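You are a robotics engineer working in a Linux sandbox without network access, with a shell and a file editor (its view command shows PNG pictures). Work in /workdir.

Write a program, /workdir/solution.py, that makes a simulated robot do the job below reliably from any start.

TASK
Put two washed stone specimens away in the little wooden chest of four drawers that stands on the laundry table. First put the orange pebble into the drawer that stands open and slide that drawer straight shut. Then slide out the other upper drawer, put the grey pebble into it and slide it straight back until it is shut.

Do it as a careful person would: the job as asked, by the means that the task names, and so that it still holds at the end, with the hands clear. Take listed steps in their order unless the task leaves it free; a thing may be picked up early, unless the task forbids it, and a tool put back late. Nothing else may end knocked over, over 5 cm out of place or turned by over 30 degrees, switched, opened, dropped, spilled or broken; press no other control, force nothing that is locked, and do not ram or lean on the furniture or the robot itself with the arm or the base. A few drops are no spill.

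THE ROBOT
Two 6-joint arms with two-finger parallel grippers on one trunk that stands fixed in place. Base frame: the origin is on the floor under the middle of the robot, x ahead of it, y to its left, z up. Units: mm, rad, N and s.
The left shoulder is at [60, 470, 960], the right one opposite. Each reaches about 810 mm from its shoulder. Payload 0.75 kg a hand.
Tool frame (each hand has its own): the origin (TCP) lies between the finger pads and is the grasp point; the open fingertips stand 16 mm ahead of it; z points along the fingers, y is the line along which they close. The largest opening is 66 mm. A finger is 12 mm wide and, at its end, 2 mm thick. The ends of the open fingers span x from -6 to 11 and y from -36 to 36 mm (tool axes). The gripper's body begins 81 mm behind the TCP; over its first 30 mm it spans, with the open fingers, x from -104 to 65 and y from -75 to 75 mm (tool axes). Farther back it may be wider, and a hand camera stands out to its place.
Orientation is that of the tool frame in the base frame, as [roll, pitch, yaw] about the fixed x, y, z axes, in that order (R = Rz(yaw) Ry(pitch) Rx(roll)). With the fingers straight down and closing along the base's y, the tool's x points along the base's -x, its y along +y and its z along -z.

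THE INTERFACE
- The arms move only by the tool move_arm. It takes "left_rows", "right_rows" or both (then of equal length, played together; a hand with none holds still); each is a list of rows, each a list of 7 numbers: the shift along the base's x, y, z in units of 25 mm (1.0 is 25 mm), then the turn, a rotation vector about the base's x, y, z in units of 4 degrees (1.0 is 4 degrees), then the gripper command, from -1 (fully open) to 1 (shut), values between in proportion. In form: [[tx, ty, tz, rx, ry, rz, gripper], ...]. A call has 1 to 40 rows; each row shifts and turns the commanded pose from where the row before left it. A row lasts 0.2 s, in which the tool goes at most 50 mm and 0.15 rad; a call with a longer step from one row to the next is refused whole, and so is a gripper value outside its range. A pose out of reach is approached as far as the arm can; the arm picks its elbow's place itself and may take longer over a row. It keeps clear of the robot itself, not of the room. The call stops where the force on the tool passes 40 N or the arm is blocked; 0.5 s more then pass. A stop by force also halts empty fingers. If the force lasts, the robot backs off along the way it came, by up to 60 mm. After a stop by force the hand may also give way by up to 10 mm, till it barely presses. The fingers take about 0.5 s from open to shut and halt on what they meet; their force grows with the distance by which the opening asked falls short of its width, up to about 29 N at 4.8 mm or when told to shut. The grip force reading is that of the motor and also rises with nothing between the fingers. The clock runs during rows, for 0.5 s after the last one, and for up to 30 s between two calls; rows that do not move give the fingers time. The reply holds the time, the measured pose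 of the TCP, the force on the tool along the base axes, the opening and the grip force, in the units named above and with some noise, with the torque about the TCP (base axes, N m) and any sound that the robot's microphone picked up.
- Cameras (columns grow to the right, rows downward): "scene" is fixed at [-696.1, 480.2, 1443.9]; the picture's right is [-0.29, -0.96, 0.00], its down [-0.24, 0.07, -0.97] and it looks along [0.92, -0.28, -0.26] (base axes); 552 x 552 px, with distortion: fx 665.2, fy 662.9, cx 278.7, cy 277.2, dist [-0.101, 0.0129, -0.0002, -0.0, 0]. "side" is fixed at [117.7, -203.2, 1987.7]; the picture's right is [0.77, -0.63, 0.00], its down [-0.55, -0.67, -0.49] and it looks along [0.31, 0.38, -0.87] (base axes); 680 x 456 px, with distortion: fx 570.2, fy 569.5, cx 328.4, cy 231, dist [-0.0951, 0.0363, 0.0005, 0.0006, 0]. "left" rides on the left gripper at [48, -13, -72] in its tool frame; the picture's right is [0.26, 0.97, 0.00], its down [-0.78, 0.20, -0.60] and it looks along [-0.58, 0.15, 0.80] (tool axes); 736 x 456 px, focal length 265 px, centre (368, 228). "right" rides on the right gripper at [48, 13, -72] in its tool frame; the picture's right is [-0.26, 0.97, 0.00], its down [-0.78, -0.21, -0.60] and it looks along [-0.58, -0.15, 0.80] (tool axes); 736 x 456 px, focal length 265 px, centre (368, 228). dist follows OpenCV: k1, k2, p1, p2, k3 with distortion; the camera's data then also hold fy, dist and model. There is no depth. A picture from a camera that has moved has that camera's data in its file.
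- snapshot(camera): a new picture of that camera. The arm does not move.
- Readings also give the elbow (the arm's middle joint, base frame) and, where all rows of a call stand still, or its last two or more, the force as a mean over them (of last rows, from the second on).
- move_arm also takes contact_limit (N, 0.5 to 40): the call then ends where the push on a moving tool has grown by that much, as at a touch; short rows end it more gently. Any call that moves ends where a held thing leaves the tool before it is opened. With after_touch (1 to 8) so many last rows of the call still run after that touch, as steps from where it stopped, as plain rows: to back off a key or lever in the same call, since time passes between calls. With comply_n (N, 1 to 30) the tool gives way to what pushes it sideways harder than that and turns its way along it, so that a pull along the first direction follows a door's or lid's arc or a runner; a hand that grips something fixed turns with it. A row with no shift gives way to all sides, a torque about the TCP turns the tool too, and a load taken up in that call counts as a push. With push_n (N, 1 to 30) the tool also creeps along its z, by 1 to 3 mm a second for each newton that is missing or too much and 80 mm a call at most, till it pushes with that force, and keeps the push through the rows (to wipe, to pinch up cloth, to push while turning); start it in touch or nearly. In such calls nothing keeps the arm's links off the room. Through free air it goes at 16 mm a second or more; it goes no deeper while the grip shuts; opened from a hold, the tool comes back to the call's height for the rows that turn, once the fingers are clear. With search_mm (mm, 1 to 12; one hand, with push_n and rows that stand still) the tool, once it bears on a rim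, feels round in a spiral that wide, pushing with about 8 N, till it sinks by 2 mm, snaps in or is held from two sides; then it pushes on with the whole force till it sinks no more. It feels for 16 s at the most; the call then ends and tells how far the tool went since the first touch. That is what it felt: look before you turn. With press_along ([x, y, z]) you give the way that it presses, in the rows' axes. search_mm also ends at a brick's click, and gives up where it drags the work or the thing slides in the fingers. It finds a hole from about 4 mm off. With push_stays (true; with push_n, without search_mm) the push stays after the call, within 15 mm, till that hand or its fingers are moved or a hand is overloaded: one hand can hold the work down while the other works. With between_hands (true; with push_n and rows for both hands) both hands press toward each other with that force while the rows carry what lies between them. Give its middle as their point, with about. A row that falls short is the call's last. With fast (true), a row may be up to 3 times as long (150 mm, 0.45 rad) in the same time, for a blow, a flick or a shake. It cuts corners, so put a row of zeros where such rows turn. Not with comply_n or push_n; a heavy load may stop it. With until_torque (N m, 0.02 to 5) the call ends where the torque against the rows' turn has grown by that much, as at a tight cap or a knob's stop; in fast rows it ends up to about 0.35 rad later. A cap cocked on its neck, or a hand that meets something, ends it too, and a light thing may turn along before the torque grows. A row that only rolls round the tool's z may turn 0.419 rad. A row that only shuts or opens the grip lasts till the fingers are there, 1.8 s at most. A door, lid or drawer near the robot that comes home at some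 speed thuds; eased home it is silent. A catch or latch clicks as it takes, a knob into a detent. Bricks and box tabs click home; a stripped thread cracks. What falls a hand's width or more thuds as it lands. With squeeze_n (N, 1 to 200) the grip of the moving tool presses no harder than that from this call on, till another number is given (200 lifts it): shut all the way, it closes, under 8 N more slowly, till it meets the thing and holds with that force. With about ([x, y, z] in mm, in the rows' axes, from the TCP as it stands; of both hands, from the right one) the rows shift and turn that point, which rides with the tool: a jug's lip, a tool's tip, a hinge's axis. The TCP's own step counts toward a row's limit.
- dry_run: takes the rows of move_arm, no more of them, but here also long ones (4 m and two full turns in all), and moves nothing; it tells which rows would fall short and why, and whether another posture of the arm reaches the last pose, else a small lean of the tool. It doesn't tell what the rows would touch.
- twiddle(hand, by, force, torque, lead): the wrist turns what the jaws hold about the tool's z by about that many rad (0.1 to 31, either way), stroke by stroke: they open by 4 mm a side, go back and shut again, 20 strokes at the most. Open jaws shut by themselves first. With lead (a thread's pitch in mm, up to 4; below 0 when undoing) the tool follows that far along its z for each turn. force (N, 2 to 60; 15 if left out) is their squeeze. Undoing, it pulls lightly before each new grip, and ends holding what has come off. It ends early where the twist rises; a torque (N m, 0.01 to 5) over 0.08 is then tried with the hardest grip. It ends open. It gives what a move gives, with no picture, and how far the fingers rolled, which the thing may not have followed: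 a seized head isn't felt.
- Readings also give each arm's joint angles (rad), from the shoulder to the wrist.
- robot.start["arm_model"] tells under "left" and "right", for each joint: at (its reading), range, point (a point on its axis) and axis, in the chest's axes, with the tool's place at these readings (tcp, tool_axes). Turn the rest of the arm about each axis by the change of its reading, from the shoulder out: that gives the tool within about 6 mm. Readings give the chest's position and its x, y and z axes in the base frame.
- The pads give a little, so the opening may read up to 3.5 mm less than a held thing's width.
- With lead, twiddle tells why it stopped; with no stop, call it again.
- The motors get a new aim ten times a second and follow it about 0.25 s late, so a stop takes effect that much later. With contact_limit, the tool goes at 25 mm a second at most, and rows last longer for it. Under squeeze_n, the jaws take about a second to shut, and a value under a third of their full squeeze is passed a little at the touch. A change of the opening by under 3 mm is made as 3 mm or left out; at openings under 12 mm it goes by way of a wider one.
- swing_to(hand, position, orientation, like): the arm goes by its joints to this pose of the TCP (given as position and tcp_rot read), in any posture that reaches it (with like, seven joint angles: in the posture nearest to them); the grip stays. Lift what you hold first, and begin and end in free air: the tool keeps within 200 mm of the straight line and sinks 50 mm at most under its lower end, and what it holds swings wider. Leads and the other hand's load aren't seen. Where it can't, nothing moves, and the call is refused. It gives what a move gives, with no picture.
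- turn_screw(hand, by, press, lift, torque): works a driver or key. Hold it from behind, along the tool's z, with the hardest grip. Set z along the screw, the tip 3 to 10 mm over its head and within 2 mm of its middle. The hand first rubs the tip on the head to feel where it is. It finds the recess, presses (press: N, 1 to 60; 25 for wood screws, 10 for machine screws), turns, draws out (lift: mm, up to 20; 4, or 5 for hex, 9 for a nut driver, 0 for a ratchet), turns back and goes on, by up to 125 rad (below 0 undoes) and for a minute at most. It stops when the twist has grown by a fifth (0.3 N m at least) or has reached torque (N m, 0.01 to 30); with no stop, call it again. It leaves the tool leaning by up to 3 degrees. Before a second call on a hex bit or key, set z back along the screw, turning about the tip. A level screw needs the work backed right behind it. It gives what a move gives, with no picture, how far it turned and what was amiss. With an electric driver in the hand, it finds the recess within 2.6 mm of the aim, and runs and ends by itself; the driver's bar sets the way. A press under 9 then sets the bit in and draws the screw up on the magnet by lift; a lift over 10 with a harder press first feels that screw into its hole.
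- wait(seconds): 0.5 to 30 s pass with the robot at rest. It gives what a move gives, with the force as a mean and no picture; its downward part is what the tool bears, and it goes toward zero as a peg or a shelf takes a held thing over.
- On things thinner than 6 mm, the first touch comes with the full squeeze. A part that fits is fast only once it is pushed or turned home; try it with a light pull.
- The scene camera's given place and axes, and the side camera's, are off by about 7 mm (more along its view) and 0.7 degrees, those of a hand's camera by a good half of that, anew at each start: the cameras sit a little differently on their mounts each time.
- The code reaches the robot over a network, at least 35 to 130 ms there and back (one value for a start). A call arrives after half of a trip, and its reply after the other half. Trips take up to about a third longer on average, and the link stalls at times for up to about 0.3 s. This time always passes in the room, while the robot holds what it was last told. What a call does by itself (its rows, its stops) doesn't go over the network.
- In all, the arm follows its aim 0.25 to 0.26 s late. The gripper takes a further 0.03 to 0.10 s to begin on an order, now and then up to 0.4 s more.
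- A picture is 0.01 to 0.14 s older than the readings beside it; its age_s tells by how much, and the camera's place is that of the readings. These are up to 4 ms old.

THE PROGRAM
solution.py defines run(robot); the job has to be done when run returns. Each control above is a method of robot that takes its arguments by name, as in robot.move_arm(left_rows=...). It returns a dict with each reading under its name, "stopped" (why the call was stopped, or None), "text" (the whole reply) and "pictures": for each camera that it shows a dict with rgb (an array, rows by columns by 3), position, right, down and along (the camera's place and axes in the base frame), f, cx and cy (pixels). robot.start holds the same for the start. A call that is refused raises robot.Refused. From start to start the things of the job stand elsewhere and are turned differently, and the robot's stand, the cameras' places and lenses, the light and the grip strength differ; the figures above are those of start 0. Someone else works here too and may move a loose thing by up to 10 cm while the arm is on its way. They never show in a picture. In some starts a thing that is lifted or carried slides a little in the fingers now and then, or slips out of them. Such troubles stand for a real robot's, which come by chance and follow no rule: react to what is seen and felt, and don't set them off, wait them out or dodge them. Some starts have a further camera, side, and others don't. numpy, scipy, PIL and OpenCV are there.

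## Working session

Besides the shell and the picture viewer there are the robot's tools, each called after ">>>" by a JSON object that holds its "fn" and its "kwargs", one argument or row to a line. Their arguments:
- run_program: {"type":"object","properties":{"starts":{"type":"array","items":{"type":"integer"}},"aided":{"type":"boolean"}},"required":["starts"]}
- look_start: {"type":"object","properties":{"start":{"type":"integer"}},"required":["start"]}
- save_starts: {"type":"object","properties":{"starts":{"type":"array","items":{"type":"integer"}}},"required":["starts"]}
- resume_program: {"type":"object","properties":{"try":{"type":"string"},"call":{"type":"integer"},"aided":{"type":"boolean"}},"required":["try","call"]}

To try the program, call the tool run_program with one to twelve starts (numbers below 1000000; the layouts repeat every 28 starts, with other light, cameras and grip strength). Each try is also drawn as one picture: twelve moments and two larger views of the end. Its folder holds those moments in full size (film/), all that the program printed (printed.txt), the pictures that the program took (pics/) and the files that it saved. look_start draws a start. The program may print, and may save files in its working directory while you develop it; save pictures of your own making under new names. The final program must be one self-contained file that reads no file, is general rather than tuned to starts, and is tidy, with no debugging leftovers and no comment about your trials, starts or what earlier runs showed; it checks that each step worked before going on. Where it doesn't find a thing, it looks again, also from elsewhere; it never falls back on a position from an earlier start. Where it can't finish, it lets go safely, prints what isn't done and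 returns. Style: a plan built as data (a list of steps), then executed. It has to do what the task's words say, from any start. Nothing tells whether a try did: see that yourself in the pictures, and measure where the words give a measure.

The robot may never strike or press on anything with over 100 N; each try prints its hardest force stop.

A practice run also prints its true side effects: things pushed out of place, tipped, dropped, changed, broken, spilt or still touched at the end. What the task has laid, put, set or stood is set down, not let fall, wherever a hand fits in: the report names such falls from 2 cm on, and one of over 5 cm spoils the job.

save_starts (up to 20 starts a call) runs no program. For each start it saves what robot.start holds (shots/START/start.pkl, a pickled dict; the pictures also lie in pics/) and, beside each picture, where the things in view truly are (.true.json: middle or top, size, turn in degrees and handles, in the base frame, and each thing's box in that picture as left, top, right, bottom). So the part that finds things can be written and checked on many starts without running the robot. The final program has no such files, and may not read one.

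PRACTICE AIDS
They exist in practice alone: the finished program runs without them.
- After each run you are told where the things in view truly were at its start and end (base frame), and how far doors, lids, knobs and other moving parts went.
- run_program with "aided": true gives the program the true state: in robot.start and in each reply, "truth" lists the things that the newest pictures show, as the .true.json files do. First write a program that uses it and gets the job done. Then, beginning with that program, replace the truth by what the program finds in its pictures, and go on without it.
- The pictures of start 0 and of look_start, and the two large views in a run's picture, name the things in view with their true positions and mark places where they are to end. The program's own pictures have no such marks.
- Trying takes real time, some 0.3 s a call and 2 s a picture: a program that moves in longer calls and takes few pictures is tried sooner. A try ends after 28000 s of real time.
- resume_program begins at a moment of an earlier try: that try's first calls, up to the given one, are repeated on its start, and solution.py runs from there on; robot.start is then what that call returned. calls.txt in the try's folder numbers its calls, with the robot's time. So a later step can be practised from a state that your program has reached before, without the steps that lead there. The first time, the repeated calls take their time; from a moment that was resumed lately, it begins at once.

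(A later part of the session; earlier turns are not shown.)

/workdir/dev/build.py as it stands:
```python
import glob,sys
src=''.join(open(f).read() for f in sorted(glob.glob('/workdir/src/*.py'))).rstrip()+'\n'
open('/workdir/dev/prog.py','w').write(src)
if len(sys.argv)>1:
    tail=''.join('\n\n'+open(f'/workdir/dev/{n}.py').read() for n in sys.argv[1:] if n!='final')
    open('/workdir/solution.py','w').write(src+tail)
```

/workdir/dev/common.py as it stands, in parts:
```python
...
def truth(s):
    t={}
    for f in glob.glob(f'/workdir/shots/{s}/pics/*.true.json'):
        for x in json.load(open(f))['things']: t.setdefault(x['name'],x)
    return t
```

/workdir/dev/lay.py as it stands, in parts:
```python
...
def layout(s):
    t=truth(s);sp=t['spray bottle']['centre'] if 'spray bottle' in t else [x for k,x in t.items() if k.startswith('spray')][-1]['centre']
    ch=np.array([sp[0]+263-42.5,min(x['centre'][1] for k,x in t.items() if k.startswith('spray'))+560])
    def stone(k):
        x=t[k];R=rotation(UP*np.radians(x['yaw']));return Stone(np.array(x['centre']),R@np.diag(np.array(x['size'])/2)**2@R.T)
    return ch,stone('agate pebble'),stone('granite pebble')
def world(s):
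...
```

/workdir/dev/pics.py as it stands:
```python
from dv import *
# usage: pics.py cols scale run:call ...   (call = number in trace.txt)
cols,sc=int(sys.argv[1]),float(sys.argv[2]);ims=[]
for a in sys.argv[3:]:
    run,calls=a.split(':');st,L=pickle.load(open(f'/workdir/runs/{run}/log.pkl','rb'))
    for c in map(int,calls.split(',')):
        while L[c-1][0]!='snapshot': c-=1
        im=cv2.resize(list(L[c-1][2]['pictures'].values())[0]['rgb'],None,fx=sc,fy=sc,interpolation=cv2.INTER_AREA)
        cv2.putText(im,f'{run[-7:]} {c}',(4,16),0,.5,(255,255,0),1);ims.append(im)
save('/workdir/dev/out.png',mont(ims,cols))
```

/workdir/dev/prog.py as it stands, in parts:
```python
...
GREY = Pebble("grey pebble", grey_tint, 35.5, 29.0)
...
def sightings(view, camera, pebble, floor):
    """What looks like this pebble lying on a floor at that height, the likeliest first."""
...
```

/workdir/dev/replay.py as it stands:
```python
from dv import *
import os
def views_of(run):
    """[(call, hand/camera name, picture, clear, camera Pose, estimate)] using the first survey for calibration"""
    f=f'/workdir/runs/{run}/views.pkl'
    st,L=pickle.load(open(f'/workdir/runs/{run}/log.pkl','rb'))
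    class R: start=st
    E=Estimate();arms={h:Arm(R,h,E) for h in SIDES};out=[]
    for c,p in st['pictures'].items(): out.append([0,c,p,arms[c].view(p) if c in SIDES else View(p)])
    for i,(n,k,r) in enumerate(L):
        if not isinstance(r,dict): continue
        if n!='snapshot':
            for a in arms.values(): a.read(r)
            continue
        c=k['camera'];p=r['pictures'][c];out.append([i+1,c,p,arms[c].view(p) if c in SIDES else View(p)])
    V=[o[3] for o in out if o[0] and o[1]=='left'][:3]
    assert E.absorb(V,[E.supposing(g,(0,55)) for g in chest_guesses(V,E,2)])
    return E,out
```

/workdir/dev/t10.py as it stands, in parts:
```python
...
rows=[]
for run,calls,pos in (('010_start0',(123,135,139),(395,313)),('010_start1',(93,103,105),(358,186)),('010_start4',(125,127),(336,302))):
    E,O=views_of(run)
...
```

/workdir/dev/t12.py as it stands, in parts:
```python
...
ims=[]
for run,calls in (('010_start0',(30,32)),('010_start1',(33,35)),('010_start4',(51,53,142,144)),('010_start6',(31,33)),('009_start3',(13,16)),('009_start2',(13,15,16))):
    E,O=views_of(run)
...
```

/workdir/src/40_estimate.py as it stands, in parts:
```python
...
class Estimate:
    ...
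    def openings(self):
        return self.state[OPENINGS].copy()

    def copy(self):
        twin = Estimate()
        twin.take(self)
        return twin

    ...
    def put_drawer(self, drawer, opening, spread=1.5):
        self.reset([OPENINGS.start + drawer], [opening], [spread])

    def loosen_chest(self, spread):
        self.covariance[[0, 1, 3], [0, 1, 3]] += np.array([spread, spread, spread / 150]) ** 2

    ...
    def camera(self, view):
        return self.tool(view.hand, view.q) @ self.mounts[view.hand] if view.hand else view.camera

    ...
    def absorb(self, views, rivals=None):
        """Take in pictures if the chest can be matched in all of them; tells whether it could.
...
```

View /workdir/start0/pics/000_side.png

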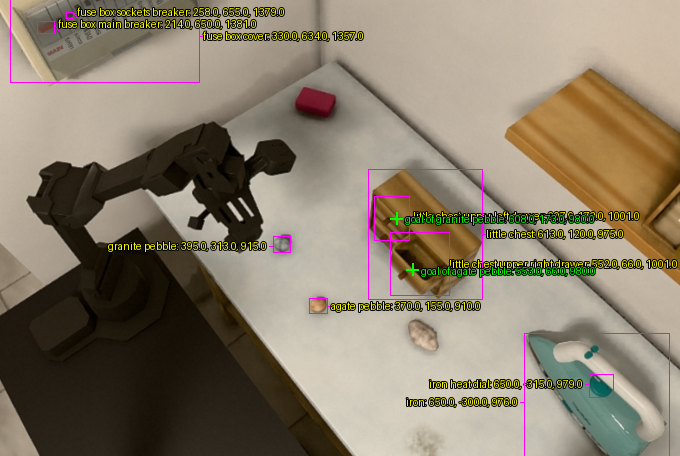

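```bash
cd /workdir/dev && python3 build.py && cat t10.py | head -40; cat > t13.py <<'E'
from replay import *
import dataclasses
for w,h in ((32.5,28.),):
  G=dataclasses.replace(GREY,width=w,height=h)
  for run in ('010_start0','010_start1','010_start4','010_start6','009_start3','009_start2','009_start5'):
    E,O=views_of(run);s=int(run.split('start')[1]);g=np.array(truth(s)['granite pebble']['centre']);T=[];F=[]
    for c,name,p,v in O:
        if name=='right' and c: continue
        cam=E.camera(v)
        for x in sightings(v,cam,G,E.table):
            d=np.linalg.norm(x.stone.centre-g);r=np.linalg.norm(x.stone.centre-cam.p)
            if d<35: T.append(f'{c}{name[0]}:{x.score:.2f}@{r:.0f}e{d:.0f}'+('' if x.whole else '*'))
            elif x.score>.12: F.append(f'{c}{name[0]}:{x.score:.2f}@{r:.0f}{x.stone.centre[:2].round()}'+('' if x.whole else '*'))
    print(run,g,'\n T',' '.join(T),'\n F',' '.join(F))
E
python3 t13.py
```

```text
from replay import *
rows=[]
for run,calls,pos in (('010_start0',(123,135,139),(395,313)),('010_start1',(93,103,105),(358,186)),('010_start4',(125,127),(336,302))):
    E,O=views_of(run)
    for c,name,p,v in O:
        if c in calls:
            cam=E.camera(v);u=v.pixels(cam.inner(np.r_[pos,914.5])).astype(int);S=60
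            crop=lambda im:cv2.resize(cv2.getRectSubPix(im,(2*S,2*S),tuple(map(float,u))),None,fx=1.5,fy=1.5)
            g=lambda im,lo,hi:np.repeat((ramp(crop(im.astype(np.float32)),lo,hi)*255).astype(np.uint8)[...,None],3,2)
            rows.append([crop(p['rgb']),g(grey_tint(v),-.5,1.5),g(-v.redness,-.1,.15),g(-v.yellowness,-.1,.15),g(v.light,-2,.3)])
            print(run,c,[(s.stone.centre,round(s.score,2),s.whole) for s in sightings(v,cam,GREY,E.table)[:2]])
save('out.png',mont([r[k] for k in range(5) for r in rows],len(rows)))
010_start0 [395. 313. 915.] 
 T 0s:0.80@1215e12 0l:0.65@439e9 0s:0.70@1221e11 1s:0.80@1218e8 2s:0.73@1221e11 13l:0.34@229e11 15l:0.58@221e11* 121s:0.68@1221e11 123l:0.48@212e8 135l:0.64@225e9* 137l:0.49@212e8 145l:0.63@273e6 147l:0.43@178e8 150l:0.55@208e8 152l:0.49@176e8 155l:0.55@211e8 157l:0.50@177e8 159l:0.42@142e8 162l:0.55@210e8 164l:0.47@177e8 167l:0.53@212e8 169l:0.49@177e8 171l:0.42@141e8 
 F 0s:0.30@1610[ 699. -124.] 0s:0.18@1463[ 342. -405.]* 0s:0.17@1238[ 731. -273.] 1s:0.18@1466[ 344. -407.]* 2s:0.15@1238[ 731. -273.] 49l:0.13@275[690. -56.] 115l:0.26@215[536. 146.] 120s:0.19@1049[209. 519.] 120s:0.15@1465[ 343. -406.]* 121s:0.15@1238[ 731. -273.]
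010_start1 [358. 186. 915.] 
 T 0s:0.43@1173e11 0l:0.53@429e5 0s:0.66@1139e6 1s:0.47@1173e11 2s:0.67@1139e5 89s:0.51@1173e12 90s:0.66@1139e5 93l:0.49@211e4 99l:0.46@314e4 101l:0.54@200e3 103l:0.52@166e3 105l:0.21@133e6 108l:0.53@208e4 110l:0.53@167e4 112l:0.22@133e6 115l:0.53@211e4 117l:0.53@169e4 121s:0.47@1168e13 
 F 0s:0.23@877[ 673. -125.] 0s:0.20@1386[361. 420.] 0s:0.26@1330[ 727. -350.] 0s:0.18@1260[ 419. -543.] 0s:0.17@1377[ 768. -438.] 1s:0.22@877[ 673. -125.] 1s:0.18@1386[360. 420.] 2s:0.30@1330[ 727. -350.] 2s:0.21@1380[ 773. -439.] 2s:0.18@1260[ 419. -543.] 45l:0.12@293[691. -95.] 47l:0.24@280[695. -99.] 47l:0.19@467[694. 390.] 49l:0.16@263[ 691. -103.] 66l:0.12@415[ 702. -179.] 80l:0.14@407[ 696. -171.] 84l:0.23@446[ 702. -164.] 89s:0.46@1379[361. 413.] 89s:0.23@877[ 674. -125.] 90s:0.36@1383[ 780. -438.] 90s:0.28@1259[302. 586.] 121s:0.14@1412[388. 454.] 122s:0.43@1192[ 250. -486.] 122s:0.24@1330[ 727. -350.] 122s:0.19@1175[271. 403.]
010_start4 [336. 302. 915.] 
 T 0s:0.75@1118e12 0l:0.66@390e2 0s:0.46@1207e3 1s:0.80@1117e13 2s:0.50@1207e4 23s:0.72@1116e16 24s:0.56@1206e4 123l:0.65@199e2 125l:0.65@162e2 127l:0.62@131e3 
 F 0s:0.36@1389[ 788. -449.] 0s:0.14@1295[ 723. -255.] 0r:0.37@621[ 794. -461.] 0s:0.35@1148[ 301. -436.] 0s:0.28@1146[ 274. -388.] 1s:0.36@1389[ 792. -444.] 1s:0.13@1295[ 723. -255.] 1s:0.13@1354[ 797. -320.] 2s:0.29@1148[ 302. -436.] 2s:0.29@1146[ 274. -388.] 11l:0.20@436[ 328. -375.] 13l:0.16@402[ 328. -370.] 23s:0.38@1389[ 787. -450.] 23s:0.22@1354[ 794. -327.] 23s:0.15@1295[ 722. -255.] 24s:0.30@1148[ 302. -436.] 24s:0.29@1146[ 274. -388.] 51l:0.19@410[692. -91.]* 74l:0.13@308[699.   3.] 104s:0.38@1388[ 790. -444.] 104s:0.14@1295[ 723. -255.] 105s:0.37@1148[ 301. -436.] 105s:0.28@1146[ 275. -387.]
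010_start6 [439. 293. 915.] 
 T 0s:0.79@929e30 0l:0.63@455e4 0s:0.38@1212e7 1s:0.77@928e30 2s:0.50@1211e7 
 F 0r:0.41@589[ 745. -439.] 48l:0.16@292[702.   6.] 50l:0.19@278[705.   3.] 50l:0.16@475[707. 501.]* 54l:0.50@520[ 768. -264.]*
009_start3 [362. 232. 915.] 
 T 0s:0.65@1151e10 0l:0.64@409e6 0s:0.32@1462e9 13l:0.27@332e12* 28s:0.68@1462e9 31s:0.64@1462e10 34s:0.67@1462e9 37s:0.69@1462e10 40s:0.55@1462e10 43s:0.60@1462e9 47s:0.50@1462e9 58s:0.45@1462e9 61s:0.45@1462e9 64s:0.46@1462e8 67s:0.49@1462e9 70s:0.52@1462e9 73s:0.50@1462e9 114s:0.51@1462e9 117s:0.50@1462e10 120s:0.61@1462e10 125s:0.56@1462e10 
 F 0s:0.24@1460[784.  10.] 11l:0.18@499[ 520. -290.] 28s:0.46@1467[727. -39.] 31s:0.51@1467[727. -38.] 31s:0.26@1656[ 406. -496.] 34s:0.44@1467[724. -39.] 34s:0.23@1657[ 405. -497.] 37s:0.42@1468[727. -41.] 40s:0.42@1468[727. -41.] 43s:0.45@1467[727. -39.] 47s:0.43@1467[726. -39.] 58s:0.41@1492[274. 143.] 58s:0.37@1467[723. -39.] 58s:0.24@1657[ 404. -497.] 61s:0.44@1492[273. 141.] 61s:0.40@1467[725. -40.] 61s:0.24@1656[ 406. -496.] 61s:0.15@1500[271. 513.] 64s:0.39@1492[273. 140.] 64s:0.35@1468[727. -41.] 64s:0.16@1487[271. 393.] 67s:0.54@1493[271. 141.] 67s:0.40@1468[727. -41.] 67s:0.23@1467[665. -41.] 67s:0.22@1656[ 406. -497.] 70s:0.49@1467[726. -39.] 73s:0.40@1468[726. -41.] 77s:0.50@1467[726. -38.] 77s:0.24@1656[ 406. -496.] 114s:0.49@1493[274. 132.] 114s:0.15@1485[272. 251.] 117s:0.44@1495[269. 127.] 117s:0.42@1448[523. 111.] 117s:0.14@1444[512. 153.]
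009_start2 [282. 307. 915.] 
 T 0s:0.80@825e8 0l:0.74@356e2* 0s:0.88@1094e9 29s:0.91@1094e10 32s:0.90@1094e10 35s:0.87@1094e10 38s:0.87@1094e10 41s:0.89@1094e9 44s:0.86@1094e10 48s:0.85@1094e9 61s:0.80@1094e11 64s:0.87@1094e10 67s:0.91@1094e10 70s:0.87@1094e9 73s:0.73@1094e11 76s:0.69@1094e11 80s:0.91@1094e10 118s:0.89@1094e9 121s:0.89@1094e10 124s:0.88@1094e10 129s:0.84@1094e10 
 F 0r:0.41@611[ 772. -506.] 0r:0.28@402[ 493. -511.] 0r:0.23@619[ 776. -378.] 0s:0.41@1324[ 337. -451.] 9l:0.14@549[ 789. -240.] 29s:0.42@1324[ 337. -451.] 32s:0.38@1325[ 337. -452.] 35s:0.38@1325[ 337. -452.] 38s:0.39@1325[ 337. -453.] 41s:0.43@1324[ 337. -451.] 44s:0.41@1324[ 337. -451.] 61s:0.44@1324[ 337. -451.] 64s:0.40@1324[ 337. -452.] 67s:0.43@1324[ 337. -451.] 70s:0.42@1325[ 337. -453.] 73s:0.44@1324[ 337. -452.] 76s:0.51@1324[ 336. -452.] 80s:0.37@1325[ 337. -453.] 118s:0.34@1323[ 339. -450.] 121s:0.36@1324[ 338. -451.] 124s:0.37@1324[ 338. -451.] 129s:0.31@1323[ 339. -450.]
009_start5 [325. 302. 915.] 
 T 0s:0.61@1169e22 0l:0.52@358e3 0s:0.66@1283e3 27s:0.56@1285e5 57s:0.79@1281e4 60s:0.83@1281e3 63s:0.79@1280e4 66s:0.67@1280e5 69s:0.78@1281e3 72s:0.80@1281e3 76s:0.68@1280e5 121s:0.51@1273e24 
 F 0s:0.55@1249[ 340. -494.] 0s:0.28@1301[ 711. -369.] 0l:0.25@643[797. 587.] 36s:0.16@1531[752. 585.] 42s:0.14@1490[310. 591.] 46s:0.14@1489[329. 591.] 69s:0.29@1533[760. 586.] 72s:0.20@1490[315. 592.] 113s:0.38@1375[349. 438.] 113s:0.22@1531[756. 585.]
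```

```bash
cd /workdir/dev && grep -n "shut\|track_drawer\|lock_chest" ../runs/010_start0/trace.txt | cut -c1-170 | head -40
```

```text
4:[  9    15s]   - lock_chest  (view view view) [4..(35 0)] => True chest [566.5 112.2 900.8] yaw -0.4 o [-0.3 54.6]
36:[ 32    60s] > shut  open
45:[ 45    86s]   - track_drawer  left 1 [ 522.7   58.4 1011.7] => True chest [565.8 112.  900.5] yaw -0.3 o [-0.3 33.9]
48:[ 47    88s]   - track_drawer  left 1 [ 545.8   58.2 1011.8] => True chest [566.6 111.5 900.6] yaw -0.0 o [-0.3 15. ]
51:[ 49    91s]   - track_drawer  left 1 [ 559.9   56.1 1010.9] => True chest [569.3 109.6 900.6] yaw 0.5 o [-0.3  3.6]
55:[ 53    97s]   - track_drawer  left 1 [ 560.1   56.  1010.8] => True chest [569.4 109.4 900.6] yaw 0.4 o [-0.3  6.4]
65:[ 64   111s]   - track_drawer  left 1 [ 564.9   50.2 1008. ] => True chest [577.4 103.8 900.6] yaw 2.2 o [-0.3  1.9]
69:[ 68   117s]   - track_drawer  left 1 [ 564.9   49.4 1008.3] => True chest [577.5 103.3 900.6] yaw 2.2 o [-0.3  2.6]
79:[ 80   133s]   - track_drawer  left 1 [ 574.6   45.9 1006.8] => True chest [581.4 100.1 900.6] yaw 3.3 o [-0.3  2.1]
83:[ 84   140s]   - track_drawer  left 1 [ 574.1   46.  1007. ] => True chest [580.5  99.7 900.6] yaw 3.2 o [-0.3  1.2]
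85:[ 84   140s] < shut  open => None chest [580.5  99.7 900.6] yaw 3.2 o [-0.3  1.2]
97:[107   189s]   - track_drawer  left 0 [ 554.3  159.2 1009.5] => True chest [584.9 107.1 901.2] yaw 3.6 o [18.1 -0. ]
100:[109   191s]   - track_drawer  left 0 [ 534.6  157.9 1009.4] => True chest [585.2 107.  901.2] yaw 4.0 o [37. -0.]
103:[111   194s]   - track_drawer  left 0 [ 515.8  156.5 1009.2] => True chest [584.  106.8 901.2] yaw 4.2 o [54.5 -0.1]
107:[115   199s]   - track_drawer  left 0 [ 515.3  156.2 1009.4] => True chest [584.2 106.9 901.3] yaw 4.5 o [55.3 -0.1]
```

```bash
cd /workdir/dev && cat > t14.py <<'E'
from replay import *
for run in ('010_start0','010_start1','010_start4','010_start6','009_start3','009_start2','009_start5'):
    E,O=views_of(run);out=run
    for c,name,p,v in [o for o in O if o[0] and o[1]=='left'][:3]:
        out+=' |'
        for o in (-3,0,4,8):
            T=E.copy();T.put_drawer(0,o,4);T.loosen_chest(4);ok=T.absorb([v]);out+=f' {T.openings[0]:4.1f}'
        out+=f' s{np.sqrt(T.covariance[4,4]):.1f}'
    print(out)
E
python3 t14.py; python3 pics.py 2 0.8 010_start0:68,84,53,49
```

```text
010_start0 | -0.9 -0.6  3.1  9.1 s1.0 | -1.7 -0.4 -0.0  7.4 s3.5 | -1.7 -1.6  2.7  7.0 s3.4
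010_start1 | -0.7 -0.5  0.9  7.3 s2.2 | -0.4  0.0  0.4  7.9 s3.5 | -0.5 -0.4  2.3  9.6 s0.9
010_start4 | -1.2 -0.9  2.6  8.0 s3.0 | -1.6 -0.5  0.6  7.4 s3.8 | -1.1 -0.8  2.8  6.0 s0.9
010_start6 | -0.9 -0.7  2.8  6.9 s2.6 | -1.4 -0.8 -0.0  7.5 s3.6 | -1.1  0.1  4.3  6.8 s2.1
009_start3 | -0.8 -0.7  3.2  8.3 s1.0 | -0.9 -0.4  0.2  6.9 s3.5 | -1.2 -0.9  2.9  6.6 s2.6
009_start2 | -0.9 -0.7  2.6  8.8 s1.0 | -1.7 -0.4  1.5  7.3 s3.7 | -1.7 -0.7  3.2  6.6 s2.3
009_start5 | -0.6 -0.5  2.9  7.9 s0.9 | -1.5 -0.4  0.2  7.5 s3.7 | -1.4 -0.6  3.7  6.7 s0.8
```

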